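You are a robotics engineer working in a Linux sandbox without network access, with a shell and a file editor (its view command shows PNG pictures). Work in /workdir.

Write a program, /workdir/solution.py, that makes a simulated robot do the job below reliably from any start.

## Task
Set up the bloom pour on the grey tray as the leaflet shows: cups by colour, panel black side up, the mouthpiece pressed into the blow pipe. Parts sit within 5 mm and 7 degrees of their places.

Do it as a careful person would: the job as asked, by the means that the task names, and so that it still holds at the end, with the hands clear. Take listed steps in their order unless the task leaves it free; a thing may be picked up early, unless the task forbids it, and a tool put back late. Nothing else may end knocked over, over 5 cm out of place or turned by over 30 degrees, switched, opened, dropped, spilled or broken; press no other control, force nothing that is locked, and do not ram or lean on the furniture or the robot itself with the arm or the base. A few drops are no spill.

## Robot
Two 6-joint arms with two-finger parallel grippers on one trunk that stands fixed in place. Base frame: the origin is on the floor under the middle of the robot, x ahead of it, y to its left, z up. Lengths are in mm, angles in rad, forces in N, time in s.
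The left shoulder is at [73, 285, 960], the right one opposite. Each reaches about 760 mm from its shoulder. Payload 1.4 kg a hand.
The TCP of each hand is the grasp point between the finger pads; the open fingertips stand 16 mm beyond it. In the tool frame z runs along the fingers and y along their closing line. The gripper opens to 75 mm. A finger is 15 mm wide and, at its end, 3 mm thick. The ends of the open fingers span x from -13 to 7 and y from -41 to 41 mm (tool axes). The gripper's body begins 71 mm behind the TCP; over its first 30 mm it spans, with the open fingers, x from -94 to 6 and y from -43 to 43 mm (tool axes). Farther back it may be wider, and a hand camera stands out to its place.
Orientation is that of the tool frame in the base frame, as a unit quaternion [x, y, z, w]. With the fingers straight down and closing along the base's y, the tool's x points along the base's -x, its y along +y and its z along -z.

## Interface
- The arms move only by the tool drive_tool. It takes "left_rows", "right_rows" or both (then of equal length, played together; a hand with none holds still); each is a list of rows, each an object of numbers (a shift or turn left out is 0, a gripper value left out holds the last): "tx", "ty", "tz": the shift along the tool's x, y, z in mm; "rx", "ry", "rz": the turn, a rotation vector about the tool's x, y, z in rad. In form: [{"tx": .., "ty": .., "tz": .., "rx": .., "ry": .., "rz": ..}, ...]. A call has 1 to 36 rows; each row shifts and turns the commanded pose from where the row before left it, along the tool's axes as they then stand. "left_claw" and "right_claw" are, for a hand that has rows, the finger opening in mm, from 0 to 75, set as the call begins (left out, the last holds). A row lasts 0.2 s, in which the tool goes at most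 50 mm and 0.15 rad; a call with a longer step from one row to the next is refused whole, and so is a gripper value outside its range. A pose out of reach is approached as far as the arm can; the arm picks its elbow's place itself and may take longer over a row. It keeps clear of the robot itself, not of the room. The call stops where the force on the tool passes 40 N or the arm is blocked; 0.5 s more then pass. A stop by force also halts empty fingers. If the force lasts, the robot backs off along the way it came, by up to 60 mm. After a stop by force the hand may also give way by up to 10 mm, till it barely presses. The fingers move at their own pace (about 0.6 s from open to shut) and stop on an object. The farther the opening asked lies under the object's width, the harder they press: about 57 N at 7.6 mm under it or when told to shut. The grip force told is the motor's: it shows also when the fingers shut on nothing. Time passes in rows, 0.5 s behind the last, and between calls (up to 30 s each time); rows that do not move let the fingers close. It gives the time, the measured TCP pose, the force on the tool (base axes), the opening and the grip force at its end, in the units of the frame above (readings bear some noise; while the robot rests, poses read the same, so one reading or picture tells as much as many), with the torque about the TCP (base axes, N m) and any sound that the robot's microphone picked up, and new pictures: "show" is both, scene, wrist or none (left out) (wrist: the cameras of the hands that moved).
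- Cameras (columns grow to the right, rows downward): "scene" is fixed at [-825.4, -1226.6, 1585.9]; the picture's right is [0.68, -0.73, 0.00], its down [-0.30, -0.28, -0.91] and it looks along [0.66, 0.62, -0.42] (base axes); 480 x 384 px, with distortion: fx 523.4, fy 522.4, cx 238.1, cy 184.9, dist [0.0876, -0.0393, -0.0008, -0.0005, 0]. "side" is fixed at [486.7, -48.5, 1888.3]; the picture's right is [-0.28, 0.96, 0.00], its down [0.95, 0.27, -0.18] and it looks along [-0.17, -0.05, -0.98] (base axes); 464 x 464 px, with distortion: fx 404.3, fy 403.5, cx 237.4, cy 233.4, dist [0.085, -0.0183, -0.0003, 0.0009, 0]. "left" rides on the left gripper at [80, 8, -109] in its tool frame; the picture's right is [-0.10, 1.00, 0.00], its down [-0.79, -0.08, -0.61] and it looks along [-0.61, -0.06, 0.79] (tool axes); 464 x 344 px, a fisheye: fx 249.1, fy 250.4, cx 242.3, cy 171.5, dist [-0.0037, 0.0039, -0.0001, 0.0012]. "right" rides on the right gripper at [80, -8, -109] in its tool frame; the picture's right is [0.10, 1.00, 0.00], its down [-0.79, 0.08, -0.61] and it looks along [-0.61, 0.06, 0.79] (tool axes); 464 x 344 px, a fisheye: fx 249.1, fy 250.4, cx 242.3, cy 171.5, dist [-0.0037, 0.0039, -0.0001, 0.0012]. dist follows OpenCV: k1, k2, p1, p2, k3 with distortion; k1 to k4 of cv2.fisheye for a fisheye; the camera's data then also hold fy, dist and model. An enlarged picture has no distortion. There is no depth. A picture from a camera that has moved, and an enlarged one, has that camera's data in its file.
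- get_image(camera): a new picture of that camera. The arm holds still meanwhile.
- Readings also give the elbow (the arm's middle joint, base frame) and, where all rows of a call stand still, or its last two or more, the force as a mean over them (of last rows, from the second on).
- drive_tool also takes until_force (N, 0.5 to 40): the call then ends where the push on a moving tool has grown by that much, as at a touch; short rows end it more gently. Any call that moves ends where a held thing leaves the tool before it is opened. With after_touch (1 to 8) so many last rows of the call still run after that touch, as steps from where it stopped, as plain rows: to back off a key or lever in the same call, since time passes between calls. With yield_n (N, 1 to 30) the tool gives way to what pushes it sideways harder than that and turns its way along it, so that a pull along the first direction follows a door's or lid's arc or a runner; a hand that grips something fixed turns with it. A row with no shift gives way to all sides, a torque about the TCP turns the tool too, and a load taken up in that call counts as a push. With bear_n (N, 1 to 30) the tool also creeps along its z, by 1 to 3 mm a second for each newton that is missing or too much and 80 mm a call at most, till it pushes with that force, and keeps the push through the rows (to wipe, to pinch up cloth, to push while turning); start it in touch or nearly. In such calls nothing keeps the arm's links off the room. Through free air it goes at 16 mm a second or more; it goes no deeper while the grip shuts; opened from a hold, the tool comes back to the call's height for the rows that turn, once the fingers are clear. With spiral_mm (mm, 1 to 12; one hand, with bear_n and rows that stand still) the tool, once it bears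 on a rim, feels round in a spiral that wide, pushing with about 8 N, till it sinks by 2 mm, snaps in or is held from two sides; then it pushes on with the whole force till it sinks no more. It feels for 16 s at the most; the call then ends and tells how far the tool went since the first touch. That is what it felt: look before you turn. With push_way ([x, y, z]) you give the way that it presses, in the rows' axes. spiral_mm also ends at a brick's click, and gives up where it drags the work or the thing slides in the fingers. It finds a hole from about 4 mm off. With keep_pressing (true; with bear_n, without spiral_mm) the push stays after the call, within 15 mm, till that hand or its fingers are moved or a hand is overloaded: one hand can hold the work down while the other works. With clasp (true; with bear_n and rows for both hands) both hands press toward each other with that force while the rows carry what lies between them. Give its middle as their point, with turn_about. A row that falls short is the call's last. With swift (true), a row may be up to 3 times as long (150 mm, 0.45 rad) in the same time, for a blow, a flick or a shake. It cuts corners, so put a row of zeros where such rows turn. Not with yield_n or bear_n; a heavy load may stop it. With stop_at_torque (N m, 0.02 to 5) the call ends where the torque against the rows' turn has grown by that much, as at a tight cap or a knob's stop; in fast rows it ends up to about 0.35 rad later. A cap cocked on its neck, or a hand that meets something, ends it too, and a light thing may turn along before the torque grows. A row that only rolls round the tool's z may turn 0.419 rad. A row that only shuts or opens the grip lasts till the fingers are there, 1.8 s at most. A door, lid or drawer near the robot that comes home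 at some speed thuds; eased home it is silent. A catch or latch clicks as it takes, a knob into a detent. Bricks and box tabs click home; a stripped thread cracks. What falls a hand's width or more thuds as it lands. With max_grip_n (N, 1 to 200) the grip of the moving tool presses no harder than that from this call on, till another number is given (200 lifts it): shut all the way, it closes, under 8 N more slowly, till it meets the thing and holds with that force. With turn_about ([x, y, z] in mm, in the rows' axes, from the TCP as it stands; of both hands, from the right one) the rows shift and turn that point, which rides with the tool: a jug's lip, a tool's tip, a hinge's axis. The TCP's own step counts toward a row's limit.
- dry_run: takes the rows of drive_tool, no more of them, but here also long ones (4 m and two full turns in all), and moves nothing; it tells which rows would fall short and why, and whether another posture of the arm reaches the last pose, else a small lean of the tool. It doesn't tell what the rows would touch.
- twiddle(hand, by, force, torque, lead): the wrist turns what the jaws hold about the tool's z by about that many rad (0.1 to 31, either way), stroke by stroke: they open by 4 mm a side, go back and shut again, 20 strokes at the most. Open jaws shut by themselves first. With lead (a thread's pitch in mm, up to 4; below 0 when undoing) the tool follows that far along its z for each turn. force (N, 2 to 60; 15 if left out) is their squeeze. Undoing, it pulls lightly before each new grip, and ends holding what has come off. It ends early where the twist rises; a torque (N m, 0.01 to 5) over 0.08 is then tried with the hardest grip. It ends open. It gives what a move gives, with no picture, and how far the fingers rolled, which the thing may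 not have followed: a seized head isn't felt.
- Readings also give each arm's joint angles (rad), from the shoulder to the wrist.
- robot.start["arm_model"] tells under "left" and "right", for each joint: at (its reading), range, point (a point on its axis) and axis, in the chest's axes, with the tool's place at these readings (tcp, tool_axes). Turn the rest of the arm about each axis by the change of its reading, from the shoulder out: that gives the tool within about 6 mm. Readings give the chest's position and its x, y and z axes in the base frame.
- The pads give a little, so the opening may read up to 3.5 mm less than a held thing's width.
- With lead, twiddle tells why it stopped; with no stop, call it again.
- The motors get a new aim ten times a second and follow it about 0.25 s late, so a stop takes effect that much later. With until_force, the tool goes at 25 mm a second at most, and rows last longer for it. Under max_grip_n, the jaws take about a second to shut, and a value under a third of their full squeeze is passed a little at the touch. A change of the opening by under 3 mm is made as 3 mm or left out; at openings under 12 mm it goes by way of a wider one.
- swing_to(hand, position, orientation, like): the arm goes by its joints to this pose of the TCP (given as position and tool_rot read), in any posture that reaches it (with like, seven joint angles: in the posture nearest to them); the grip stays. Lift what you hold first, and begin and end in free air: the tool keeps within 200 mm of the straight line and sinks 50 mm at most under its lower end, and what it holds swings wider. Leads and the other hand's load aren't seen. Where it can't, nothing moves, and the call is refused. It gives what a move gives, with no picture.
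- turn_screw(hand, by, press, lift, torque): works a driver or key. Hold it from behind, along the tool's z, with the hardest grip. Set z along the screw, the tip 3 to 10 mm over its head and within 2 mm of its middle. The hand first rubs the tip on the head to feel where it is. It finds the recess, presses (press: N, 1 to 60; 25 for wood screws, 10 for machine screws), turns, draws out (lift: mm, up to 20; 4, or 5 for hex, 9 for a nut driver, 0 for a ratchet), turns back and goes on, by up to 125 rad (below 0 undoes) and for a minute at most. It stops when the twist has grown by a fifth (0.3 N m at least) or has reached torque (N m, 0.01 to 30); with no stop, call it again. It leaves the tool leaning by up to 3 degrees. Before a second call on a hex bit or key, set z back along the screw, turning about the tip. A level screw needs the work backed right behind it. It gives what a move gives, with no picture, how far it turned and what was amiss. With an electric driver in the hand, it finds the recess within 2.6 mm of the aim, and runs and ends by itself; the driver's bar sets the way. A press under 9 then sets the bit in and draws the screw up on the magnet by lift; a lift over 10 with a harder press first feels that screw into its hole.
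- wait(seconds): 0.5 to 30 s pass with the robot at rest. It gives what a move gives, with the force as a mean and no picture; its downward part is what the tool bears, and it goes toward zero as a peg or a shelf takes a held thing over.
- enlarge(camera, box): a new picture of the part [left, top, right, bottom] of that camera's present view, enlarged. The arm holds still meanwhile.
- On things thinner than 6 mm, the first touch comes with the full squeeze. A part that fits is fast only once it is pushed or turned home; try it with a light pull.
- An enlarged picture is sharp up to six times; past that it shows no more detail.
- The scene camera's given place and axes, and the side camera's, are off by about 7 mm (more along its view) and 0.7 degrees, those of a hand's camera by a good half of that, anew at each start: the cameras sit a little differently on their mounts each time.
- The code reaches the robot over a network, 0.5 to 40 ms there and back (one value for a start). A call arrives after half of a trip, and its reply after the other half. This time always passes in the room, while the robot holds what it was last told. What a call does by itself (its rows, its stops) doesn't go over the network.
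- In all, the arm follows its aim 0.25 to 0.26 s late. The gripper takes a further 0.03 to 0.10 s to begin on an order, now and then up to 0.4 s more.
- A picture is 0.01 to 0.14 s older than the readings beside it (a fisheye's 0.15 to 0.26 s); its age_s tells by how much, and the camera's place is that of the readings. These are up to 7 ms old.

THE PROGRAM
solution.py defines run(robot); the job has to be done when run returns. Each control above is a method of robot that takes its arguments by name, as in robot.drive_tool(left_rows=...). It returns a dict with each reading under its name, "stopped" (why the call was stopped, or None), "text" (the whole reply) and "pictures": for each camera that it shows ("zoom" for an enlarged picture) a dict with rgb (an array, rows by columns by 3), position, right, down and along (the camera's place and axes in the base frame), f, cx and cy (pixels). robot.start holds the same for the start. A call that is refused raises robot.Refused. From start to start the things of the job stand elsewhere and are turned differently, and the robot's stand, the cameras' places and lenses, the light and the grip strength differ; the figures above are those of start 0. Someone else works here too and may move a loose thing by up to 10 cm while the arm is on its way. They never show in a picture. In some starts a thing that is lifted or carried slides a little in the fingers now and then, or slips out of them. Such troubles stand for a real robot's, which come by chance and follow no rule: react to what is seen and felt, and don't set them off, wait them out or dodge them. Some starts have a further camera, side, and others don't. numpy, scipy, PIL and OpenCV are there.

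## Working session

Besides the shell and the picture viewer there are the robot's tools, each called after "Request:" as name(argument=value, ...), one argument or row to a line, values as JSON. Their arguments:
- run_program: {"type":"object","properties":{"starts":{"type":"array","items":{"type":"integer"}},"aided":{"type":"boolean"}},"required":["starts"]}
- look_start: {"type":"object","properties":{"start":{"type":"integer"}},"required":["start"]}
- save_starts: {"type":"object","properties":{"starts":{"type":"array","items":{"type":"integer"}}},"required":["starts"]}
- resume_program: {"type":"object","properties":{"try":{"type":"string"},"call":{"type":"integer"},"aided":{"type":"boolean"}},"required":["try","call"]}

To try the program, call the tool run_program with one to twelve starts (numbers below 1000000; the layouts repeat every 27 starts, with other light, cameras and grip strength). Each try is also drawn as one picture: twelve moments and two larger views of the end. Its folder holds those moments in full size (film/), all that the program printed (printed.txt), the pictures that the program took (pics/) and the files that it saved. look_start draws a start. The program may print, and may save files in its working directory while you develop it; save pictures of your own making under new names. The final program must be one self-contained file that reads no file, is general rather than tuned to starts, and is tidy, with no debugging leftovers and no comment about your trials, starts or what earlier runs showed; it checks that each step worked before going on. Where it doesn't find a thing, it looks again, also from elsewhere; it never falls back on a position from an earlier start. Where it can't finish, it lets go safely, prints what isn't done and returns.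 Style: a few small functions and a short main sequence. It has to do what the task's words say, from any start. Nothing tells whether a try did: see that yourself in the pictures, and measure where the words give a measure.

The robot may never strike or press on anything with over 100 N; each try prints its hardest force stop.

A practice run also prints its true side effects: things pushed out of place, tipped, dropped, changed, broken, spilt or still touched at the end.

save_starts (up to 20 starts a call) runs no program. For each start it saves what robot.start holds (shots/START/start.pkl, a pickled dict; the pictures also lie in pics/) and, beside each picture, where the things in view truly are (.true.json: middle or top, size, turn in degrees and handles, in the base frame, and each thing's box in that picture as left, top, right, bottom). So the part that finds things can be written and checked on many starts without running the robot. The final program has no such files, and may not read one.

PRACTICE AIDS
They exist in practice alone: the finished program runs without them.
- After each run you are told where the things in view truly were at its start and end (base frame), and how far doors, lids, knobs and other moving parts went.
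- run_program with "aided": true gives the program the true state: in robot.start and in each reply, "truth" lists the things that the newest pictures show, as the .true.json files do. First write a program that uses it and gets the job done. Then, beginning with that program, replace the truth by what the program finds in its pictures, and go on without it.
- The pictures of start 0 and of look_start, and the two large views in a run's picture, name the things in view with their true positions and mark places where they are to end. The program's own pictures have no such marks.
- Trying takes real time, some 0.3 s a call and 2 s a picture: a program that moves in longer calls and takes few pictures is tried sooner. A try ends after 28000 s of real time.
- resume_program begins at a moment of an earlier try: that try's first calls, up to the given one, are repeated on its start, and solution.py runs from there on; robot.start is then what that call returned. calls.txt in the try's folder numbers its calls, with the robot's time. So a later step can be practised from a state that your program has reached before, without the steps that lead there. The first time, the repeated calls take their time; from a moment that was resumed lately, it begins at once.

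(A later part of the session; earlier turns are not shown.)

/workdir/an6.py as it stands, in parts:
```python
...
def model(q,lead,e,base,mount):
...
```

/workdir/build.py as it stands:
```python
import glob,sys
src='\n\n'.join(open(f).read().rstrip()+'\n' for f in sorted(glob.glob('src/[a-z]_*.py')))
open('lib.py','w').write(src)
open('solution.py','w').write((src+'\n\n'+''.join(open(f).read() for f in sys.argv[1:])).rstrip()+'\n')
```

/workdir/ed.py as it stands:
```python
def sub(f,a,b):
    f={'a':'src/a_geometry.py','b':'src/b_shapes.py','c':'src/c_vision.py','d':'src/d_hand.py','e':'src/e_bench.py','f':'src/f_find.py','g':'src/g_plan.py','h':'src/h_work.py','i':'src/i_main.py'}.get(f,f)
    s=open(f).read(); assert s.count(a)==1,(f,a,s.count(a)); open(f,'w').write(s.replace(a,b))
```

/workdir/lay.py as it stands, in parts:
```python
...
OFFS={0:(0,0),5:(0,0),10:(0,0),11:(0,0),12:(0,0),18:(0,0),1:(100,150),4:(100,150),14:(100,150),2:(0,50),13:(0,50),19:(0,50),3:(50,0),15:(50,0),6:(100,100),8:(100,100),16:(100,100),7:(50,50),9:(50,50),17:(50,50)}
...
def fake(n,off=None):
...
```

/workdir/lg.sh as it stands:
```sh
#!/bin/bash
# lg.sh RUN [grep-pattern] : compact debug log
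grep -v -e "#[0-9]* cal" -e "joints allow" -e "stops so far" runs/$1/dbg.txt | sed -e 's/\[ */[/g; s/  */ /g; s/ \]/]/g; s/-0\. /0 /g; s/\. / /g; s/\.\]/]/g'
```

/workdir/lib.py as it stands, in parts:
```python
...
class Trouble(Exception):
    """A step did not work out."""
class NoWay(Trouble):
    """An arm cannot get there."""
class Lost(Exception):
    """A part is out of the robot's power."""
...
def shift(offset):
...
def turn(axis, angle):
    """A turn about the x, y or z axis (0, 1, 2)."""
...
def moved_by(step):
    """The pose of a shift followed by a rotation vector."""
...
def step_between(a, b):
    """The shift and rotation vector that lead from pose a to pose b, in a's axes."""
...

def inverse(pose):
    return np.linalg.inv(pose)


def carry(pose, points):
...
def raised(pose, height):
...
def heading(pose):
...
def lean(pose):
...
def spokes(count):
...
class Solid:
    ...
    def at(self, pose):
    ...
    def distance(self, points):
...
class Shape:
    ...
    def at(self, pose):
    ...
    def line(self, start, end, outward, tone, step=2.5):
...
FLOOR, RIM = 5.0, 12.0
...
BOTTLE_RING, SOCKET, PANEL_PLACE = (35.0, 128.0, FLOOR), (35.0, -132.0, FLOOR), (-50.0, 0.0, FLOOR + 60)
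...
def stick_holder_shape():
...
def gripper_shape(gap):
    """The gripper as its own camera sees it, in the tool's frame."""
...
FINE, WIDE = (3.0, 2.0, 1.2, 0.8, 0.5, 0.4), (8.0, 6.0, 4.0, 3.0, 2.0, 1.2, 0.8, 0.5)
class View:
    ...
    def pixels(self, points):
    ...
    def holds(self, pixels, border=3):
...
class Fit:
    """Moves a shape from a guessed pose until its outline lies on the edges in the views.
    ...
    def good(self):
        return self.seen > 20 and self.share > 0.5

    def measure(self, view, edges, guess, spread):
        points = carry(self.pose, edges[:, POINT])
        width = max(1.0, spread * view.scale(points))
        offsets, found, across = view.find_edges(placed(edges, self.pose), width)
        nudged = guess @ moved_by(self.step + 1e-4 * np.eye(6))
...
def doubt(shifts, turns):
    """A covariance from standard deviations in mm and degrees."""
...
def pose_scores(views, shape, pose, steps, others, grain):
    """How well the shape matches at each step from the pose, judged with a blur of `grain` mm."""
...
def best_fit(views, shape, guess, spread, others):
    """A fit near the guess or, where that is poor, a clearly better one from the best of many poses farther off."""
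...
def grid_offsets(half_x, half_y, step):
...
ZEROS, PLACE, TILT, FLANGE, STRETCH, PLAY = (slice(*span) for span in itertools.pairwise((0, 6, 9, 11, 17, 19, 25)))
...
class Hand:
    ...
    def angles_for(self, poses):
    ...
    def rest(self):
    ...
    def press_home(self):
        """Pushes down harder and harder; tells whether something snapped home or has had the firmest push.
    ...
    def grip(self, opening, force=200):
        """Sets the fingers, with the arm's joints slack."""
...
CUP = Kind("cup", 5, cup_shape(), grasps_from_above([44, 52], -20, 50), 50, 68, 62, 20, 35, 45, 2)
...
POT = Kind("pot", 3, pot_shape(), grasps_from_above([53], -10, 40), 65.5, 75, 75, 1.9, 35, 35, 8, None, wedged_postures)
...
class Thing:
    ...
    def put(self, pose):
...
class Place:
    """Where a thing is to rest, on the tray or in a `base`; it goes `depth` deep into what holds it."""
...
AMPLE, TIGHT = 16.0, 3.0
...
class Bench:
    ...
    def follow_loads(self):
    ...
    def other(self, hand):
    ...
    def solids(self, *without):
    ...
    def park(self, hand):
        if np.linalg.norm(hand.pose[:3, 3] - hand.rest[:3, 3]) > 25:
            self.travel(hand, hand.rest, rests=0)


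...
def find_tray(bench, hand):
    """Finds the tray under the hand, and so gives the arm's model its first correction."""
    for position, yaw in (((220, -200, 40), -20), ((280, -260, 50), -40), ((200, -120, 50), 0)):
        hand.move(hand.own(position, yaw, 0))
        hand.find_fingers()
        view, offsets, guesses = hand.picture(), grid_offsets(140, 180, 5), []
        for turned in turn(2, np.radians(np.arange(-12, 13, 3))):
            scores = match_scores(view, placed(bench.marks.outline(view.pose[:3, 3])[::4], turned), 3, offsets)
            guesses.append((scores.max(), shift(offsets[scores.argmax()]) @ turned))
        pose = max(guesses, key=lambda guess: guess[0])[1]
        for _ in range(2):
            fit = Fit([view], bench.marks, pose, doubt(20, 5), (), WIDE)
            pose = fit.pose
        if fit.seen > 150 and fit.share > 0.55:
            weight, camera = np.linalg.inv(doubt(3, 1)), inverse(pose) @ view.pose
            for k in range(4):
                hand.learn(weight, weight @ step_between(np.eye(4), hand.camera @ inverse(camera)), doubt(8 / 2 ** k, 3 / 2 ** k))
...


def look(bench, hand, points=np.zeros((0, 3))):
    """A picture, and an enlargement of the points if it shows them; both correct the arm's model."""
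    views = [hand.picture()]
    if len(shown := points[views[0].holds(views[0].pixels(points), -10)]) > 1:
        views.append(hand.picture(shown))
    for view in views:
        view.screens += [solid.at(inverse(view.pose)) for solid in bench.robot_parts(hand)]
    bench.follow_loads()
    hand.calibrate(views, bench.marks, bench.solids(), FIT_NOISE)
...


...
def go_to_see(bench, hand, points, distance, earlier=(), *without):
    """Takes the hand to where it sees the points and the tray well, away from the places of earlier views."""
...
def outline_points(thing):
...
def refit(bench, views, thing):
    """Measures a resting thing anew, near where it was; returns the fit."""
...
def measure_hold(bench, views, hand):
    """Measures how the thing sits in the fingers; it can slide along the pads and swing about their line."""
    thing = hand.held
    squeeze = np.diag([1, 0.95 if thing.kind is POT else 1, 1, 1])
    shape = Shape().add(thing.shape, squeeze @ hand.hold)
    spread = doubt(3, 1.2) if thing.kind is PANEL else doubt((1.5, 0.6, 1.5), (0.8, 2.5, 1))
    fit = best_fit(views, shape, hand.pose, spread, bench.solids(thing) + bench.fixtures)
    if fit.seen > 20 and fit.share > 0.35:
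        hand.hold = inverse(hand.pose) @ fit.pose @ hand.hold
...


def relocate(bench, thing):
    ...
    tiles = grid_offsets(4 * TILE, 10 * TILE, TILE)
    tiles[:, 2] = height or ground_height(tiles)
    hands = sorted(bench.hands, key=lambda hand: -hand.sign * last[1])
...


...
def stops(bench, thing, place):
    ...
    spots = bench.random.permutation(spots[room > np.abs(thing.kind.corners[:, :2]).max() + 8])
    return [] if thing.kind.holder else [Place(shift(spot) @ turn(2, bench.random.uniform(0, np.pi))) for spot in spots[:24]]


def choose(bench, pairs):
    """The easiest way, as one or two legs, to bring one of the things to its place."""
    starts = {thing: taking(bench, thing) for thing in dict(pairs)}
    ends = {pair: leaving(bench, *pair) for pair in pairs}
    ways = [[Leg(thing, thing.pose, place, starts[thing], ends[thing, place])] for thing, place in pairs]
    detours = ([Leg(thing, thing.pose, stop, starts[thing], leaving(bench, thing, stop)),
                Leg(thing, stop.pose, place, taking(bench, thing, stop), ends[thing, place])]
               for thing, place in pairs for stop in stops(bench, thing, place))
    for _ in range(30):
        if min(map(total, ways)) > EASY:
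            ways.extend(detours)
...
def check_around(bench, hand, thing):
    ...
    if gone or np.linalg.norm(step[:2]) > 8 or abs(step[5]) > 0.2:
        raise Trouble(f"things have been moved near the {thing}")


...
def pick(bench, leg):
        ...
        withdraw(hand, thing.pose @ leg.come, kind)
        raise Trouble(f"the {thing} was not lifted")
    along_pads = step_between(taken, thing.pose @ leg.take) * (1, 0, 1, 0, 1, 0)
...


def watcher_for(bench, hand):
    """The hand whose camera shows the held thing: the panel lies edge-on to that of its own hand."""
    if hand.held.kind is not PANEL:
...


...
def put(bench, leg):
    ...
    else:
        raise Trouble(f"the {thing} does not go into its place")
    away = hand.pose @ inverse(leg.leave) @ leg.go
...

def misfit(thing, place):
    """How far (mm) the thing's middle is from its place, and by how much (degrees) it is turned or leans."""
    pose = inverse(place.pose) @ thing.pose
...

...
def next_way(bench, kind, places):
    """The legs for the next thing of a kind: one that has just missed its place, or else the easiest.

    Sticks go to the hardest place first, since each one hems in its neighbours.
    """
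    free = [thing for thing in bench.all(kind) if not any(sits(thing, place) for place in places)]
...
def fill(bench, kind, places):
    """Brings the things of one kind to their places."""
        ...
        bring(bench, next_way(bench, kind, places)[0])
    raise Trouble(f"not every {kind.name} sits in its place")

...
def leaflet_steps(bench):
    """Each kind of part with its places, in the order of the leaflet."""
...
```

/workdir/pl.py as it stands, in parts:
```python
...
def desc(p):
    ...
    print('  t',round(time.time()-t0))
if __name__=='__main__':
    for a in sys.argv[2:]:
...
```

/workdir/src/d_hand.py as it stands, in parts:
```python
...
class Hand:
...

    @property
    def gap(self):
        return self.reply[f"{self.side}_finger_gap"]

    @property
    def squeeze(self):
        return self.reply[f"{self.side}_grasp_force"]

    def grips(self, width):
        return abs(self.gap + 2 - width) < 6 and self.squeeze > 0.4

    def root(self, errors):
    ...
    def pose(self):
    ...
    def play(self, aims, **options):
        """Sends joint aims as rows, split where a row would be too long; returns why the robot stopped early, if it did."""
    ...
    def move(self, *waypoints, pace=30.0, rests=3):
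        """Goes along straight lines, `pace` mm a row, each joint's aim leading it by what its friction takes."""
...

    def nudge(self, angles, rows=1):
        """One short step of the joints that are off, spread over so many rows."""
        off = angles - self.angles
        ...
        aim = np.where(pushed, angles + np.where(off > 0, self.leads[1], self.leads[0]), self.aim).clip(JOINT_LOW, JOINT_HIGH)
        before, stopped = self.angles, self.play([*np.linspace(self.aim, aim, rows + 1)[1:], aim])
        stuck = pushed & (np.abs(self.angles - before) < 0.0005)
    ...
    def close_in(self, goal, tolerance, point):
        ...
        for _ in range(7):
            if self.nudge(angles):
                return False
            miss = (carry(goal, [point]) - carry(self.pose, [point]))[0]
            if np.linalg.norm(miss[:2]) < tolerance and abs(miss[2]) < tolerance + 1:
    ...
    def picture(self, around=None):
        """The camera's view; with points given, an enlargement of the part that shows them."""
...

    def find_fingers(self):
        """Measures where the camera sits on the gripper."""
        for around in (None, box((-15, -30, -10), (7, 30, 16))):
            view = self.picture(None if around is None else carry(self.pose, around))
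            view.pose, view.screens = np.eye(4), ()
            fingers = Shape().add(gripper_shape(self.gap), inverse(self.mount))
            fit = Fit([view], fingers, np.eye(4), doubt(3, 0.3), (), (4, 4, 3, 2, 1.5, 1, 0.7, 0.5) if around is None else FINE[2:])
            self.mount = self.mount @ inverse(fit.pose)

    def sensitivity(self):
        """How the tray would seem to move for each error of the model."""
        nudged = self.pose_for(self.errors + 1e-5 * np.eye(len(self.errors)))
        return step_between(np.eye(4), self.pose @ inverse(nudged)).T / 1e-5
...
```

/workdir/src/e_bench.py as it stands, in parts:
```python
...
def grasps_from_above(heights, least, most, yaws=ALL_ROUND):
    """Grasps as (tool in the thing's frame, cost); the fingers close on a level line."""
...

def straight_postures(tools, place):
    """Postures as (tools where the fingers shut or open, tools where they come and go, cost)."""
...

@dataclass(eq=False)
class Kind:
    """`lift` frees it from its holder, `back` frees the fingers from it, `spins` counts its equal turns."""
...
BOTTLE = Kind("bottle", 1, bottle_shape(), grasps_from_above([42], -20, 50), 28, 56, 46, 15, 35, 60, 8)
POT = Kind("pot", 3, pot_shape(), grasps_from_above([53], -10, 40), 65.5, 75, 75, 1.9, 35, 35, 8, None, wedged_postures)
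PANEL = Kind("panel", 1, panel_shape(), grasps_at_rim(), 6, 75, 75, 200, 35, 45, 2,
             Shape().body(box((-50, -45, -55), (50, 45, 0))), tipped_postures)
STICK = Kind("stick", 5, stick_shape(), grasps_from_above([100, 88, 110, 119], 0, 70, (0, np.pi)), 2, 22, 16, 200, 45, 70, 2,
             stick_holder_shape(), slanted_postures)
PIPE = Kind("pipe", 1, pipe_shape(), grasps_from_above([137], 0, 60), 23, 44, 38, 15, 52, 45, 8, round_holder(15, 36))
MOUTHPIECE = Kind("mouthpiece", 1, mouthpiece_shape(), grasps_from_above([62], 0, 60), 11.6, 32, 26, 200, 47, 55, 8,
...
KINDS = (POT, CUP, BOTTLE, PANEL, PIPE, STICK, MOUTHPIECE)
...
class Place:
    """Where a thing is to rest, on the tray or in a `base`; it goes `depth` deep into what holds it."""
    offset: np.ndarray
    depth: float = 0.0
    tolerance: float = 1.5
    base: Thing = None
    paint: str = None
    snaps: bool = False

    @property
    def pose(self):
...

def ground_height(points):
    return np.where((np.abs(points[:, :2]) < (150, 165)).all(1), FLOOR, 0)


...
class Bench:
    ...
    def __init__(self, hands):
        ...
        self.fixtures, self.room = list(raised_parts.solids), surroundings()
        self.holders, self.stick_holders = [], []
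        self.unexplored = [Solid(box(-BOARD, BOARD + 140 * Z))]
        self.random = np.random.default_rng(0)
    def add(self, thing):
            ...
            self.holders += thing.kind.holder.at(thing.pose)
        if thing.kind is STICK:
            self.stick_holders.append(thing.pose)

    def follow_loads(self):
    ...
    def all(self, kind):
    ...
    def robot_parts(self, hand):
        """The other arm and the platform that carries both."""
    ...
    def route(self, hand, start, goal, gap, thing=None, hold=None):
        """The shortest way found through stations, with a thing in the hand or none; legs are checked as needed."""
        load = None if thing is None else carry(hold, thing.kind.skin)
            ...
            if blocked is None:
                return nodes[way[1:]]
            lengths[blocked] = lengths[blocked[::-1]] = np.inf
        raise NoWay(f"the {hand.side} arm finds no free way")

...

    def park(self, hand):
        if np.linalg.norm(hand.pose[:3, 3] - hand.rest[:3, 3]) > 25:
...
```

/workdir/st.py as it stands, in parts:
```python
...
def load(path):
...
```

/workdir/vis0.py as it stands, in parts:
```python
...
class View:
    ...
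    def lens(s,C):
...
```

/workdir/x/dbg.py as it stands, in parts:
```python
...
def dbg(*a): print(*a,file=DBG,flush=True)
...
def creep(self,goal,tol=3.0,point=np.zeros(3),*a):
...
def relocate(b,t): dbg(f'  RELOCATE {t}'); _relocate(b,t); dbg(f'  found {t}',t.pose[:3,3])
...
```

View /workdir/v/a.png

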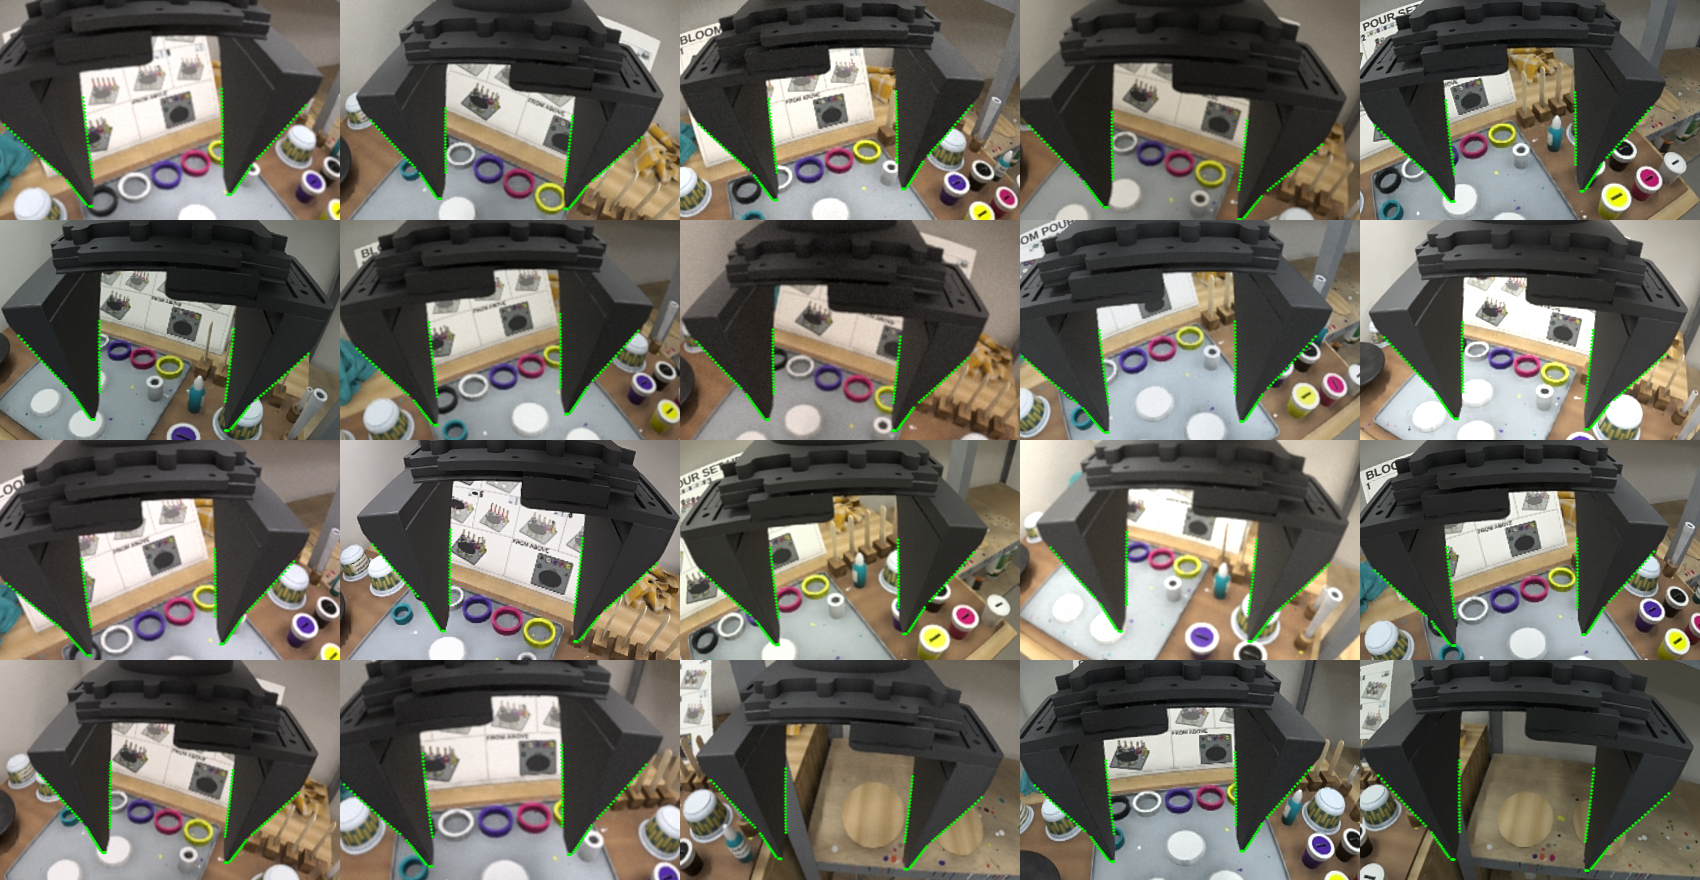

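```bash
cd /workdir && mkdir -p bak && cp -r src bak/src_1300 && cat > e1.py <<'E'
from ed import sub
import re
# ---- vision
sub('c','''        return self.seen > 20 and self.share > 0.5
''','''        return self.seen > 20 and self.share > 0.5

    @property
    def refuted(self):
        return self.expected > 70 and self.share < 0.35
''')
# ---- hand
s=open('src/d_hand.py').read()
a=s.index('    def find_fingers(self):'); b=s.index('    def sensitivity(self):')
s=s[:a]+'''    def find_fingers(self):
        """Measures where the camera sits on the gripper; tells whether that worked."""
        view, fingers, here = self.picture(), gripper_shape(self.gap), np.eye(4)
        view.pose, view.screens = self.mount, ()
        steps = np.array([(*offset, 0, 0, 0) for offset in itertools.product(np.arange(-15, 15.1, 1.5), repeat=3)])
        starts = steps[np.argsort(-pose_scores([view], fingers, here, steps, (), 1))[:4]]
        fit = max((Fit([view], fingers, here, doubt(4, 0.3), (), FINE[2:], start) for start in starts), key=lambda fit: fit.seen)
        if fit.good:
            self.mount = inverse(fit.pose) @ self.mount
        return fit.good

'''+s[b:]
open('src/d_hand.py','w').write(s)
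sub('d','''    def grips(self, width):
        return abs(self.gap + 2 - width) < 6 and self.squeeze > 0.4
''','''    @property
    def grips(self):
        return self.held is not None and abs(self.gap + 2 - self.held.kind.width) < 6 and self.squeeze > 0.4

    def false_alarm(self, stopped):
        """The robot takes a light grip for a lost one now and then."""
        return "left the tool" in stopped and self.grips
''')
sub('d','''            if self.nudge(angles):
                return False
''','''            stopped = self.nudge(angles)
            if stopped and "blocked" not in stopped and not self.false_alarm(stopped):
                return False
''')
sub('d','''    def nudge(self, angles, rows=1):
        """One short step of the joints that are off, spread over so many rows."""''','''    def nudge(self, angles):
        """One short step of the joints that are off."""''')
sub('d','self.play([*np.linspace(self.aim, aim, rows + 1)[1:], aim])','self.play([aim, aim])')
# ---- bench
s=open('src/e_bench.py').read()
a=s.index('def straight_postures'); b=s.index('@dataclass(eq=False)\nclass Kind')
s=s[:a]+'''def straight_postures(tools, on_tray):
    """Postures as (tools where the fingers shut or open, tools where they come and go, cost)."""
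    return [(tools, tools, 0)]


def tipped_postures(tools, on_tray):
    """The hand comes in steeply, and its lower finger tips the panel over the far edge of what it lies on."""
    ahead = turn(2, np.arctan2(tools[:, 1, 2], tools[:, 0, 2]))
    hinge, rim = ahead @ shift((80 if on_tray else 42) * X), shift(tools[:, :3, 3]) @ ahead @ shift(-20 * X)
    return [(hinge @ turn(1, np.radians(tip)) @ inverse(hinge) @ tools,
             rim @ shift(-10 * Z) @ turn(1, np.radians(tip + steeper)) @ shift(37.5 * Z) @ inverse(rim) @ tools, tip / 4)
            for tip, steeper in ((8, 4), (12, 10), (15, 4), (15, 11), (18, 4), (18, 10), (21, 4), (21, 11))]


'''+s[b:]
open('src/e_bench.py','w').write(s)
sub('e','grasps_from_above([53], -10, 40), 65.5, 75, 75, 1.9, 35, 35, 8, None, wedged_postures)','grasps_from_above([56], -10, 40), 64.8, 75, 75, 1.2, 35, 35, 8)')
sub('e','''70, 2,
             stick_holder_shape(), slanted_postures)''','''70, 2,
             stick_holder_shape())''')
sub('e','''    """Where a thing is to rest, on the tray or in a `base`; it goes `depth` deep into what holds it."""''',
'''    """Where a thing is to rest, on the tray or in a `base`; it goes `depth` deep into what holds it.

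    `leeway` lists slightly different poses that the place also takes, which can be spent on reach.
    """''')
sub('e','''    snaps: bool = False
''','''    snaps: bool = False
    leeway: tuple = ()
''')
sub('e','''def ground_height(points):
    return np.where((np.abs(points[:, :2]) < (150, 165)).all(1), FLOOR, 0)
''','''def over_tray(points):
    return (np.abs(points[..., :2]) < (150, 165)).all(-1)
''')
sub('e','''        self.holders, self.stick_holders = [], []
''','''        self.holders, self.homes = [], {kind: [] for kind in KINDS}
''')
sub('e','''        if thing.kind is STICK:
            self.stick_holders.append(thing.pose)
''','''        self.homes[thing.kind].append(thing.pose)
''')
sub('e','''        """The shortest way found through stations, with a thing in the hand or none; legs are checked as needed."""''',
'''        """The shortest way through random stations, with a thing in the hand or none; empty if none is found."""''')
sub('e','''                return nodes[way[1:]]
''','''                return list(nodes[way[1:]])
''')
s=open('src/e_bench.py').read()
a=s.index('        raise NoWay(f"the {hand.side} arm finds no free way")'); b=s.index('    def park(self')
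s=s[:a]+'''        return []

    def travel(self, hand, goal, **options):
        for _ in range(6):
            if way := self.route(hand, hand.pose, goal, hand.gap, hand.held, hand.hold):
                stopped = hand.move(*way, **options)
                if not stopped:
                    return
                if not hand.false_alarm(stopped):
                    raise (NoWay if stopped == "out of reach" else Trouble)(f"the {hand.side} arm was stopped: {stopped}")
        raise NoWay(f"the {hand.side} arm finds no free way")

'''+s[b:]
open('src/e_bench.py','w').write(s)
# ---- find
sub('f','''        hand.find_fingers()
        view,''','''        if not hand.find_fingers():
            continue
        view,''')
sub('f','''def look(bench, hand, points=np.zeros((0, 3))):
    """A picture, and an enlargement of the points if it shows them; both correct the arm's model."""
    views = [hand.picture()]
    if len(shown := points[views[0].holds(views[0].pixels(points), -10)]) > 1:
        views.append(hand.picture(shown))
    for view in views:
        view.screens += [solid.at(inverse(view.pose)) for solid in bench.robot_parts(hand)]
''','''def glance(bench, hand, points=None):
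    """The hand's picture, or its part round some points, with all that the robot itself screens."""
    view = hand.picture(points)
    view.screens += [solid.at(inverse(view.pose)) for solid in bench.robot_parts(hand)]
    return view


def look(bench, hand, points=np.zeros((0, 3))):
    """A picture, and an enlargement of the points if it shows them; both correct the arm's model."""
    views = [glance(bench, hand)]
    if len(shown := points[views[0].holds(views[0].pixels(points), -10)]) > 1:
        views.append(glance(bench, hand, shown))
''')
sub('f','''    """Measures how the thing sits in the fingers; it can slide along the pads and swing about their line."""
''','''    """Measures how the thing sits in the fingers.

    It can slide along the pads and swing about their line, which shows only as long as its foot is in the picture.
    """
''')
sub('f','''    spread = doubt(3, 1.2) if thing.kind is PANEL else doubt((1.5, 0.6, 1.5), (0.8, 2.5, 1))
''','''    free = 1 if views[0].holds(views[0].pixels(thing.pose[:3, 3])) else 0.1
    spread = doubt(3, 1.2) if thing.kind is PANEL else doubt((1.5 * free, 0.6, 1.5 * free), (0.8, 2.5 * free, 1))
''')
sub('f','height or ground_height(tiles)','height or FLOOR * over_tray(tiles)')
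E
python e1.py && grep -n "ground_height\|stick_holders\|grips(" src/*.py x/*.py
```

```text
src/d_hand.py:55:    def grips(self):
src/g_plan.py:84:        return [Place(pose, 30, 0.4) for pose in bench.stick_holders if np.linalg.norm(taken - pose[:3, 3], axis=1).min() > 15]
src/g_plan.py:88:    spots[:, 2] = ground_height(spots)
src/h_work.py:55:    if not (hand.grips(kind.width) and hand.creep(raised(taken, kind.lift - 12))):
src/h_work.py:168:    return not hand.grips(hand.held.kind.width) or not measure_hold(bench, look(bench, hand), hand).share > 0.35
x/dbg.py:76:            holders=[(s.corners,s.planes) for s in b.holders],stick_holders=b.stick_holders,replies=[{k:v for k,v in h.reply.items() if k!='pictures'} for h in b.hands],start=START[0],calls=CALLS[0])
x/dbg.py:93:        b.holders=[Solid(*s) for s in st['holders']]; b.stick_holders=st['stick_holders']; b.unexplored=[]
```

```bash
cd /workdir && cat > src/g_plan.py <<'E'
# ---------------------------------------------------------------- choosing hands and grasps

HOVER = 16.0
EASY, SECOND_LEG, LEEWAY_COST, BLIND_COST = 22.0, 6.0, 3.0, 1.5


@dataclass
class Stances:
    """For each grasp of a kind, relative to the resting thing: where the fingers shut or open, and where they pass."""
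    costs: np.ndarray
    tools: np.ndarray
    entries: np.ndarray


def stances(bench, hand, thing, rest, lyings, gap, height):
    """For each grasp the best posture at a thing that rests in one of the `lyings`; the cost is infinite where room lacks."""
    kind = thing.kind
    variants = [(lying @ tools, lying @ entries, cost + more) for lying, more in lyings
                for tools, entries, cost in kind.postures(kind.tools, over_tray(rest[:3, 3]))]
    tools, entries, extra = (np.array(column) for column in zip(*variants))
    obstacles, slack = bench.obstacles(hand, thing), np.full(tools.shape[:2], AMPLE)
    passing = [rest @ entries @ shift(-share * kind.back * Z) for share in (1, 0.5, 0)]
    for poses in [rest @ tools, raised(rest @ tools, height), raised(rest @ tools, height / 2), *passing]:
        left = slack >= TIGHT
        slack[left] = np.minimum(slack[left], bench.slack(hand, poses[left], gap, obstacles))
    costs = np.where(slack >= TIGHT, 60 / (np.abs(slack) + 2), np.inf) + extra[:, None]
    costs += 0.5 * np.abs(hand.angles_for(rest @ tools)[..., 5]) + BLIND_COST * ~hand.sees(inverse(kind.tools)[:, :3, 3])
    best = costs.argmin(0), np.arange(len(kind.tools))
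    return Stances(costs[best], tools[best], entries[best])


def taking(bench, thing, rest):
    kind = thing.kind
    return {hand: stances(bench, hand, thing, rest, [(np.eye(4), 0)], kind.opening, kind.lift) for hand in bench.hands}


def leaving(bench, thing, place):
    kind = thing.kind
    spins = turn(2, np.arange(kind.spins) * 2 * np.pi / kind.spins)
    lyings = [(spin, 0) for spin in spins] + [(play @ spin, LEEWAY_COST) for play in place.leeway for spin in spins]
    return {hand: stances(bench, hand, thing, place.pose, lyings, kind.release, place.depth + HOVER) for hand in bench.hands}


class Leg:
    """One hand takes a thing from a resting pose and brings it to a place, by the best grasp not ruled out."""

    def __init__(self, thing, rest, place, starts, ends):
        self.thing, self.rest, self.place, self.starts, self.ends = thing, rest, place, starts, ends
        self.costs = np.array([starts[hand].costs + ends[hand].costs + thing.kind.costs for hand in starts]) + thing.shunned
        self.select()

    def select(self):
        side, grasp = self.choice = np.unravel_index(self.costs.argmin(), self.costs.shape)
        self.cost, self.hand, self.grasp = self.costs.min(), list(self.starts)[side], self.thing.kind.tools[grasp]
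        start, end = self.starts[self.hand], self.ends[self.hand]
        self.take, self.come, self.leave, self.go = (poses[grasp] for poses in (start.tools, start.entries, end.tools, end.entries))

    def undone(self):
        """The leg that puts the thing back where it was taken."""
        leg = copy.copy(self)
        leg.place, leg.leave, leg.go = Place(self.rest, self.thing.kind.lift - HOVER, 1.0), self.take, self.come
        return leg

    def has_route(self, bench):
        """Tells whether the thing can be carried so; if not, the next best grasp is selected."""
        kind = self.thing.kind
        lifted, above = raised(self.rest @ self.take, kind.lift), raised(self.place.pose @ self.leave, self.place.depth + HOVER)
        if any(bench.route(self.hand, lifted, above, kind.width, self.thing, inverse(self.grasp)) for _ in range(2)):
            return True
        self.costs[self.choice] = np.inf
        self.select()
        return False


def total(legs):
    return sum(leg.cost + SECOND_LEG for leg in legs) - SECOND_LEG


def slot_of(cup):
    slants = [shift(25 * Z) @ turn(0, tilt) @ turn(2, twist) @ shift(-25 * Z) for tilt in (-0.04, 0.04) for twist in (-0.06, 0.06)]
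    return Place(shift(3 * Z) @ turn(2, np.pi / 2), 47, 0.8, cup, leeway=slants)


def stops(bench, thing, place):
    """Places where the thing may be put down on its way, to be taken anew."""
    if thing.kind is STICK:
        taken = np.array([place.pose] + [stick.pose for stick in bench.all(STICK)])[:, :3, 3]
        slots = [Place(home, 30, 0.4) for home in bench.homes[STICK]] + [slot_of(cup) for cup in bench.all(CUP)]
        return [slot for slot in slots if np.linalg.norm(taken - slot.pose[:3, 3], axis=1).min() > 15]
    if thing.kind is PANEL:
        return [Place(place.pose @ shift(x * X) @ turn(2, yaw)) for x in (0, 30) for yaw in (-0.3, 0.0, 0.4)]
    spots = grid_offsets(140, 375, 25)
    spots[:, 2] = FLOOR * over_tray(spots)
    room = np.min([solid.distance(spots + 6 * Z) for solid in bench.solids(thing) + bench.fixtures], 0)
    spots = bench.random.permutation(spots[room > np.abs(thing.kind.corners[:, :2]).max() + 8])
    return [] if thing.kind.holder else [Place(shift(spot) @ turn(2, bench.random.uniform(0, np.pi))) for spot in spots[:24]]


def choose(bench, pairs):
    """The easiest way, as one or two legs, to bring one of the things to its place; empty if there is none."""
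    starts = {thing: taking(bench, thing, thing.pose) for thing in dict(pairs)}
    ends = {pair: leaving(bench, *pair) for pair in pairs}
    ways = [[Leg(thing, thing.pose, place, starts[thing], ends[thing, place])] for thing, place in pairs]
    detours = ([Leg(thing, thing.pose, stop, starts[thing], leaving(bench, thing, stop)),
                Leg(thing, stop.pose, place, taking(bench, thing, stop.pose), ends[thing, place])]
               for thing, place in pairs for stop in stops(bench, thing, place))
    for _ in range(30):
        if min(map(total, ways)) > EASY:
            ways.extend(detours)
        way = min(ways, key=total)
        if np.isinf(total(way)):
            break
        if all(leg.has_route(bench) for leg in way):
            return way
    return []
E
cat > e2.py <<'E'
from ed import sub
sub('d','''    def picture(self, around=None):''','''    def sees(self, points):
        """Which points of the tool's frame lie within the camera's picture."""
        self.lens.pose = self.mount
        return self.lens.holds(self.lens.pixels(points))

    def picture(self, around=None):''')
sub('f','free = 1 if views[0].holds(views[0].pixels(thing.pose[:3, 3])) else 0.1','free = 1 if hand.sees(hand.hold[:3, 3]) else 0.1')
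sub('e','AMPLE, TIGHT = 16.0, 3.0','AMPLE, TIGHT = 16.0, 1.0')
sub('e','reachable = slack > -TIGHT','reachable = slack > -3')
sub('i','''[Place(shift(PANEL_PLACE))]),
            (STICK, [Place(shift(3 * Z) @ turn(2, np.pi / 2), 47, 0.8, cup) for cup in bench.all(CUP)]),''','''[Place(shift(PANEL_PLACE), leeway=turn(2, np.radians([-2.5, 2.5])))]),
            (STICK, [slot_of(cup) for cup in bench.all(CUP)]),''')
E
python e2.py
cat > mc.py <<'E'
from lay import *
import sys
from pl import desc
def fresh(n,seed):
    b=fake(n); rng=np.random.default_rng(seed+100*n)
    for h in b.hands: h.errors[ZEROS]=np.radians(rng.normal(0,(.4,.6,.6,1.5,1.6,2.2))); h.errors[PLACE]+=rng.normal(0,3,3); park(h)
    for t in b.things: b.homes[t.kind].append(t.pose)
    return b,rng
def sim(b,p,rng):
    h,t=p.hand,p.thing; k=t.kind; s=''
    if not any(b.route(h,h.pose,t.pose@p.come@shift(-k.back*Z),k.opening) for _ in range(6)): s+='!ROUTE1'
    T=p.place.pose@turn(2,heading(p.leave@inverse(p.grasp)))
    t.put(T@moved_by(rng.normal(0,(.6,.6,0,0,0,.012)))); t.place=p.place
    if not any(b.route(h,p.place.pose@p.go@shift(-k.back*Z),h.pose,k.release) for _ in range(6)): s+='!ROUTE3'
    return s
def job(n,seed,only):
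    b,rng=fresh(n,seed); t0=time.time(); out=[]
    for kind,places in leaflet_steps(b):
        if only and kind.name not in only:
            for p in places:
                t=[t for t in b.all(kind) if t.place is None and t.paint==p.paint][0]; t.put(p.pose); t.place=p
            continue
        s=[]
        def bring(b,leg): s.append((f'{leg.thing.pose[1,3]:.0f}>{leg.place.pose[1,3]:.0f}:' if kind is STICK else '')+desc(leg)+sim(b,leg,rng)); return True
        lib.bring=bring
        try: lib.fill(b,kind,places)
        except Trouble as e: s.append(f'NONE {e}')
        out.append(kind.name+' '+' '.join(s))
    print(n,seed,OFFS[n%27],f't{time.time()-t0:.0f}',' | '.join(out),flush=True)
import lib
if __name__=='__main__':
    for n in sys.argv[3:]:
        for seed in range(int(sys.argv[2])): job(int(n),seed,None if sys.argv[1]=='all' else sys.argv[1])
E
```

```text
(no output)
```

```bash
cd /workdir && for r in 040_start9 041_start9 044_start4 044_start7 042_start1 044_start0; do ./lg.sh $r | awk '/^==/{name=$5" "$6} /grip 0 /{printf "%s %s %s; ", name,$4,$5}' ; echo; done | cut -c1-700; python - <<'E'
import pickle,numpy as np
for r in ('040_start9','041_start9','044_start4','044_start7','044_start0'):
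    M=pickle.load(open(f'runs/{r}/moves.pkl','rb')); d={}
    for m in M: d.setdefault(m['held'].split()[-1],[]).append((m['gap'],m['squeeze']))
    print(r,{k:np.percentile(v,(2,50,98),axis=0).round(1).T.tolist() for k,v in d.items() if k!='None'})
M=pickle.load(open('runs/044_start0/moves.pkl','rb')); print([(m['call'],m['gap'],m['squeeze']) for m in M if 194<m['call']<206])
E
```

```text
right panel 5.6 50.8N; left panel 5.3 50.9N; right stick 1.0 51.1N; right stick 1.0 51.5N; right stick 1.0 51.6N; right stick 1.0 50.9N; right stick 1.3 51.5N; 
right stick 1.0 51.3N; right pipe 22.4 11.8N; right mouthpiece 10.2 50.6N; 
left purple 48.9 16.9N; left yellow 48.5 16.6N; left pink 48.5 16.2N; left black 48.5 16.4N; left white 48.5 16.4N; left bottle 27.3 9.1N; right panel 5.5 56.8N; right panel 5.5 57.1N; left panel 5.5 56.6N; 
left purple 49.0 16.5N; right yellow 46.6 16.8N; right pink 46.9 16.7N; left black 49.0 17.4N; left white 46.9 17.0N; left white 48.3 15.9N; right bottle 25.2 11.1N; right panel 5.4 58.5N; left stick 1.0 58.2N; right stick 0.0 58.8N; 
right pipe 21.9 10.1N; right mouthpiece 10.1 51.6N; 
right purple 48.7 17.1N; right yellow 47.6 16.9N; right black 48.7 16.4N; right black 48.4 16.3N; right white 48.4 16.4N; left white 48.7 16.8N; left white 49.0 16.9N; right pink 47.9 16.6N; right pink 49.1 16.8N; right bottle 26.7 15.7N; 
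040_start9 {'pot': [[65.3, 65.3, 74.9], [0.0, 2.0, 3.0]], 'panel': [[5.3, 5.6, 74.7], [0.1, 51.0, 51.4]], 'stick': [[1.0, 1.0, 1.3], [50.3, 51.0, 51.5]]}
041_start9 {'stick': [[1.0, 1.0, 6.8], [31.3, 51.1, 51.6]], 'pipe': [[22.4, 22.4, 30.0], [6.0, 12.1, 12.7]], 'mouthpiece': [[10.2, 10.2, 22.9], [10.1, 51.0, 51.5]]}
044_start4 {'cup': [[48.5, 48.5, 61.5], [0.1, 16.5, 17.1]], 'bottle': [[27.3, 27.3, 40.9], [2.6, 9.4, 10.0]], 'pot': [[65.1, 65.3, 75.0], [0.1, 1.8, 2.5]], 'panel': [[5.2, 5.2, 75.0], [0.1, 56.9, 57.5]]}
044_start7 {'cup': [[46.6, 48.3, 61.9], [0.0, 16.8, 17.6]], 'bottle': [[25.2, 25.2, 37.6], [4.5, 11.7, 12.2]], 'pot': [[65.3, 65.3, 75.1], [0.0, 1.9, 2.6]], 'panel': [[5.4, 5.4, 55.2], [16.4, 57.8, 58.4]], 'stick': [[0.0, 0.0, 1.0], [57.4, 58.0, 58.5]]}
044_start0 {'cup': [[47.6, 48.4, 62.0], [0.0, 16.6, 17.3]], 'bottle': [[26.7, 26.7, 40.1], [4.6, 15.5, 15.9]], 'pot': [[65.2, 65.2, 75.0], [0.0, 1.2, 2.1]]}
[(195, 48.7, 16.4), (196, 48.7, 16.7), (197, 48.7, 16.2), (198, 30.7, 0.1), (199, 18.8, 0.0), (200, 0.0, 43.9), (201, 0.0, 44.0), (202, 0.0, 43.3), (203, 0.0, 43.8), (204, 0.0, 43.7), (205, 0.0, 44.0)]
```

```bash
cd /workdir && cat > src/h_work.py <<'E'
# ---------------------------------------------------------------- taking and putting down

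def misfit(thing, place):
    """How far (mm) the thing's middle is from its place, and by how much (degrees) it is turned or leans."""
    pose = inverse(place.pose) @ thing.pose
    middle = thing.kind.corners[:, 2].max() / 2 * Z
    turned = (heading(pose) + np.pi / 2) % np.pi - np.pi / 2 if thing.kind.spins == 2 else 0
    return np.linalg.norm(carry(pose, [middle]) - middle), np.degrees(np.hypot(turned, lean(pose)))


def sits(thing, place):
    pressed = not place.snaps or thing.place is not None and thing.place.snaps
    return thing.paint == place.paint and pressed and bool(np.all(np.less(misfit(thing, place), (3.8, 5.5))))


def is_gone(bench, views, thing):
    return best_fit(views, thing.shape, thing.pose, doubt(1.5, 0.5), bench.solids(thing) + bench.fixtures).refuted


def approach(bench, leg):
    """Goes to the thing and measures it and its loose neighbours; where one has been moved, finds it and gives up the leg."""
    hand, thing, planned = leg.hand, leg.thing, leg.thing.pose
    bench.park(bench.other(hand))
    hand.grip(thing.kind.opening)
    bench.travel(hand, planned @ leg.come @ shift(-thing.kind.back * Z))
    views = look(bench, hand, outline_points(thing))
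    gone = [] if refit(bench, views, thing).good else [thing]
    loose = [other for other in bench.things if other is not thing and not other.place and not other.kind.holder]
    gone += [other for other in loose if apart(other.pose, planned) < 200 and is_gone(bench, views[:1], other)]
    for each in gone:
        relocate(bench, each)
    if gone or apart(planned, thing.pose) > 8 or abs(step_between(planned, thing.pose)[5]) > 0.2:
        raise Trouble(f"things have been moved near the {thing}")


def take_hold(hand, kind, grasp):
    """Shuts the fingers at the grasp. That would crack a thin pot, so there they close just enough to feel its wall."""
    if kind is not POT:
        hand.grip(0, kind.force)
        return
    opening = kind.width - 0.4 * (hand.pose - grasp)[2, 3]
    for tighter in (0, 1.3, 2.6):
        hand.grip(opening - tighter)
        if hand.squeeze >= kind.force:
            return
        hand.grip(kind.opening)


def let_go(bench, hand, watcher, opening, way_out):
    """Opens the fingers, takes them straight back by way of a pose, and measures where the thing has come to rest."""
    thing = hand.held
    hand.grip(opening)
    hand.held = None
    hand.creep(way_out)
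    hand.creep(way_out @ shift(-0.5 * thing.kind.back * Z))
    hand.move(way_out @ shift(-thing.kind.back * Z), pace=12)
    if not refit(bench, look(bench, watcher, outline_points(thing)), thing).good:
        relocate(bench, thing)


def pick(bench, leg):
    hand, thing, kind = leg.hand, leg.thing, leg.thing.kind
    hand.creep(thing.pose @ leg.come @ shift((5 - kind.back) * Z))
    hand.creep(thing.pose @ leg.come, 2)
    if apart(hand.pose, thing.pose @ leg.come) < 6 and not refit(bench, [glance(bench, hand, outline_points(thing))], thing).refuted:
        hand.creep(thing.pose @ leg.take, 1.5)
        if apart(hand.pose, thing.pose @ leg.take) < 5.5:
            take_hold(hand, kind, thing.pose @ leg.take)
    taken = hand.pose
    along_pads = step_between(taken, thing.pose @ leg.take) * (1, 0, 1, 0, 1, 0)
    hand.held, hand.hold, thing.steady = thing, moved_by(along_pads) @ inverse(leg.grasp), False
    if hand.grips:
        hand.creep(raised(taken, kind.lift))
    if hand.grips and apart(hand.pose, raised(taken, kind.lift)) < 9:
        return
    if hand.grips:
        hand.creep(taken)
    let_go(bench, hand, hand, kind.opening, raised(thing.pose @ leg.come, max(0, (hand.pose - taken)[2, 3])))
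    raise Trouble(f"the {thing} was not lifted")


def watcher_for(bench, hand):
    """The hand whose camera shows the held thing: the panel lies edge-on to that of its own hand."""
    if hand.held.kind is not PANEL:
        return hand
    bench.follow_loads()
    go_to_see(bench, bench.other(hand), outline_points(hand.held), 300, (), hand.held)
    return bench.other(hand)


def set_down(bench, hand, watcher, place, goal):
    """Lowers the held thing into its place, measuring both on the way; `goal` gives the tool's pose for a height."""
    def lower(height, tolerance=3.0, on_the_way=3.0):
        return hand.grips and hand.creep(goal(height), tolerance, hand.hold[:3, 3], on_the_way)

    for height, tolerance in ((5, 1.5), (2, place.tolerance)):
        if hand.grips:
            bench.follow_loads()
            mouth = carry(place.pose, 14 * spokes(8) + place.depth * Z)
            views = look(bench, watcher, np.vstack([outline_points(hand.held), mouth]))
            if place.base:
                refit(bench, views, place.base)
            measure_hold(bench, views, hand)
        lower(place.depth + height, tolerance)
    if lower(max(0, place.depth - 6), 2 * place.tolerance, 1.5 * place.tolerance):
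        if place.snaps and lower(5) and hand.press_home():
            return True
        if not place.snaps and (lower(-1, 2 * place.tolerance) or apart(hand.pose, goal(0)) < 8):
            return True
    lower(place.depth + HOVER)
    return False


def put(bench, leg):
    hand, thing, place = leg.hand, leg.thing, leg.place
    posture = leg.leave @ inverse(leg.grasp)

    def goal(height):
        return raised(place.pose @ posture @ inverse(hand.hold), height)

    bench.travel(hand, goal(place.depth + HOVER))
    watcher = watcher_for(bench, hand)
    is_down = any(set_down(bench, hand, watcher, place, goal) for _ in range(3))
    if hand.grips and not is_down:
        raise Trouble(f"the {thing} does not go into its place")
    thing.put(place.pose @ turn(2, heading(posture)))
    thing.place = place if is_down else None
    let_go(bench, hand, watcher, thing.kind.release, hand.pose @ inverse(leg.leave) @ leg.go)


def deliver(bench, leg):
    """Puts the held thing in its place, or else back where it was; if it slips out on the way, it is looked for."""
    hand, thing = leg.hand, leg.thing
    for each in (leg, leg.undone()) * 2:
        try:
            put(bench, each)
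            return
        except Trouble as trouble:
            print(trouble)
        if not hand.grips:
            bench.follow_loads()
            hand.grip(thing.kind.opening)
            hand.held = None
            relocate(bench, thing)
            return
    raise Lost(f"the {thing} cannot be put down")


def bring(bench, leg):
    """Carries out a leg and tells whether that worked; a grasp that did not is shunned from then on."""
    try:
        approach(bench, leg)
        if not sits(leg.thing, leg.place):
            pick(bench, leg)
            deliver(bench, leg)
    except Trouble as trouble:
        print(trouble)
    for hand in (bench.other(leg.hand), leg.hand):
        bench.park(hand)
    arrived = misfit(leg.thing, leg.place)[0] < 10
    leg.thing.shunned[leg.choice] += 0 if arrived else 6
    return arrived


def empty(bench, kind, places):
    return [place for place in places if not any(sits(thing, place) for thing in bench.all(kind))]


def next_way(bench, kind, places):
    """The legs for the next thing of a kind: one that has just missed its place, or else the easiest.

    Sticks go to the hardest place first, since each one hems in its neighbours.
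    """
    free = [thing for thing in bench.all(kind) if not any(sits(thing, place) for place in places)]
    pairs = [(thing, place) for thing in free for place in empty(bench, kind, places) if thing.paint == place.paint]
    astray = [pair for pair in pairs if misfit(*pair)[0] < 30]
    if kind is STICK and not astray:
        ways = [choose(bench, [(thing, place) for thing in free]) for place in empty(bench, kind, places)]
        return max(filter(None, ways), key=total, default=[])
    return choose(bench, astray or pairs)


def fill(bench, kind, places):
    """Brings the things of one kind to their places; after a stop on the way, the second leg is planned anew."""
    for _ in range(3 * len(places) + 4):
        if not empty(bench, kind, places):
            return
        way = next_way(bench, kind, places)
        if way and bring(bench, way[0]) and len(way) > 1:
            for leg in choose(bench, [(way[1].thing, way[1].place)])[:1]:
                bring(bench, leg)
    if empty(bench, kind, places):
        raise Trouble(f"not every {kind.name} sits in its place")
E
cat > e3.py <<'E'
from ed import sub
sub('a','''def inverse(pose):''','''def apart(a, b):
    return np.linalg.norm((a - b)[:3, 3])


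def inverse(pose):''')
sub('d','''        return self.held is not None and abs(self.gap + 2 - self.held.kind.width) < 6 and self.squeeze > 0.4
''','''        width = self.held.kind.width if self.held else np.inf
        return max(0.4, width - 6) < self.gap < width + 3 and self.squeeze > 0.4
''')
sub('e','np.linalg.norm(hand.pose[:3, 3] - hand.rest[:3, 3]) > 25','apart(hand.pose, hand.rest) > 25')
sub('f','if fit.seen > 20 and fit.share > 0.35:','if fit.good:')
sub('i','[Place(shift(PANEL_PLACE), leeway','[Place(shift(PANEL_PLACE), 0, 0.75, leeway')
sub('x/dbg.py',"stick_holders=b.stick_holders,","homes={k.name:v for k,v in b.homes.items()},")
sub('x/dbg.py',"b.stick_holders=st['stick_holders']; b.unexplored=[]","b.homes={k:st.get('homes',{'stick':st.get('stick_holders')}).get(k.name,[]) for k in KINDS}; b.unexplored=[]")
sub('st.py',"b.stick_holders=st['stick_holders']; b.unexplored=[]","b.homes={k:st.get('homes',{'stick':st.get('stick_holders')}).get(k.name,[]) for k in KINDS}; b.unexplored=[]")
E
python e3.py; python build.py; (timeout 560 python mc.py panel 8 0 2 > v/mc1.txt &  timeout 560 python mc.py panel 4 3 7 6 1 > v/mc2.txt; wait); cat v/mc1.txt v/mc2.txt | cut -c1-200
```

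```text
0 0 (0, 0) t7 panel r[18+14 y110 p69/69]
0 1 (0, 0) t7 panel r[18+14 y110 p69/69]
0 2 (0, 0) t7 panel r[18+14 y110 p69/69]
0 3 (0, 0) t7 panel r[18+14 y110 p69/69]
0 4 (0, 0) t7 panel r[18+14 y110 p69/69]
0 5 (0, 0) t7 panel r[18+13 y90 p78/82]
0 6 (0, 0) t6 panel r[18+14 y110 p69/69]
0 7 (0, 0) t6 panel r[18+14 y110 p69/69]
2 0 (0, 50) t7 panel r[14+16 y108 p69/69]
2 1 (0, 50) t6 panel r[13+16 y108 p69/69]
2 2 (0, 50) t5 panel r[12+16 y120 p69/69]
2 3 (0, 50) t5 panel r[13+16 y108 p69/69]
2 4 (0, 50) t5 panel r[13+16 y108 p69/69]
2 5 (0, 50) t5 panel r[12+16 y120 p69/69]
2 6 (0, 50) t5 panel r[12+16 y120 p69/69]
2 7 (0, 50) t6 panel r[13+16 y108 p69/69]
3 0 (50, 0) t3 panel r[9+8 y76 p78/78]
3 1 (50, 0) t3 panel r[9+7 y76 p78/82]
3 2 (50, 0) t3 panel r[9+8 y76 p78/82]
3 3 (50, 0) t3 panel r[8+8 y63 p75/75]
7 0 (50, 50) t3 panel r[9+8 y76 p78/78]
7 1 (50, 50) t3 panel r[9+8 y76 p78/78]
7 2 (50, 50) t3 panel r[9+8 y76 p78/78]
7 3 (50, 50) t3 panel r[9+8 y76 p78/78]
6 0 (100, 100) t4 panel r[9+7 y76 p78/82]
6 1 (100, 100) t4 panel r[8+7 y63 p75/78]
6 2 (100, 100) t3 panel r[9+7 y76 p78/82]
6 3 (100, 100) t4 panel r[9+7 y76 p78/82]
1 0 (100, 150) t7 panel r[8+9 y86 p78/82]!ROUTE1
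1 1 (100, 150) t7 panel r[9+8 y86 p78/82]!ROUTE1
1 2 (100, 150) t7 panel r[8+9 y86 p78/82]!ROUTE1
1 3 (100, 150) t5 panel r[8+9 y76 p78/78]
```

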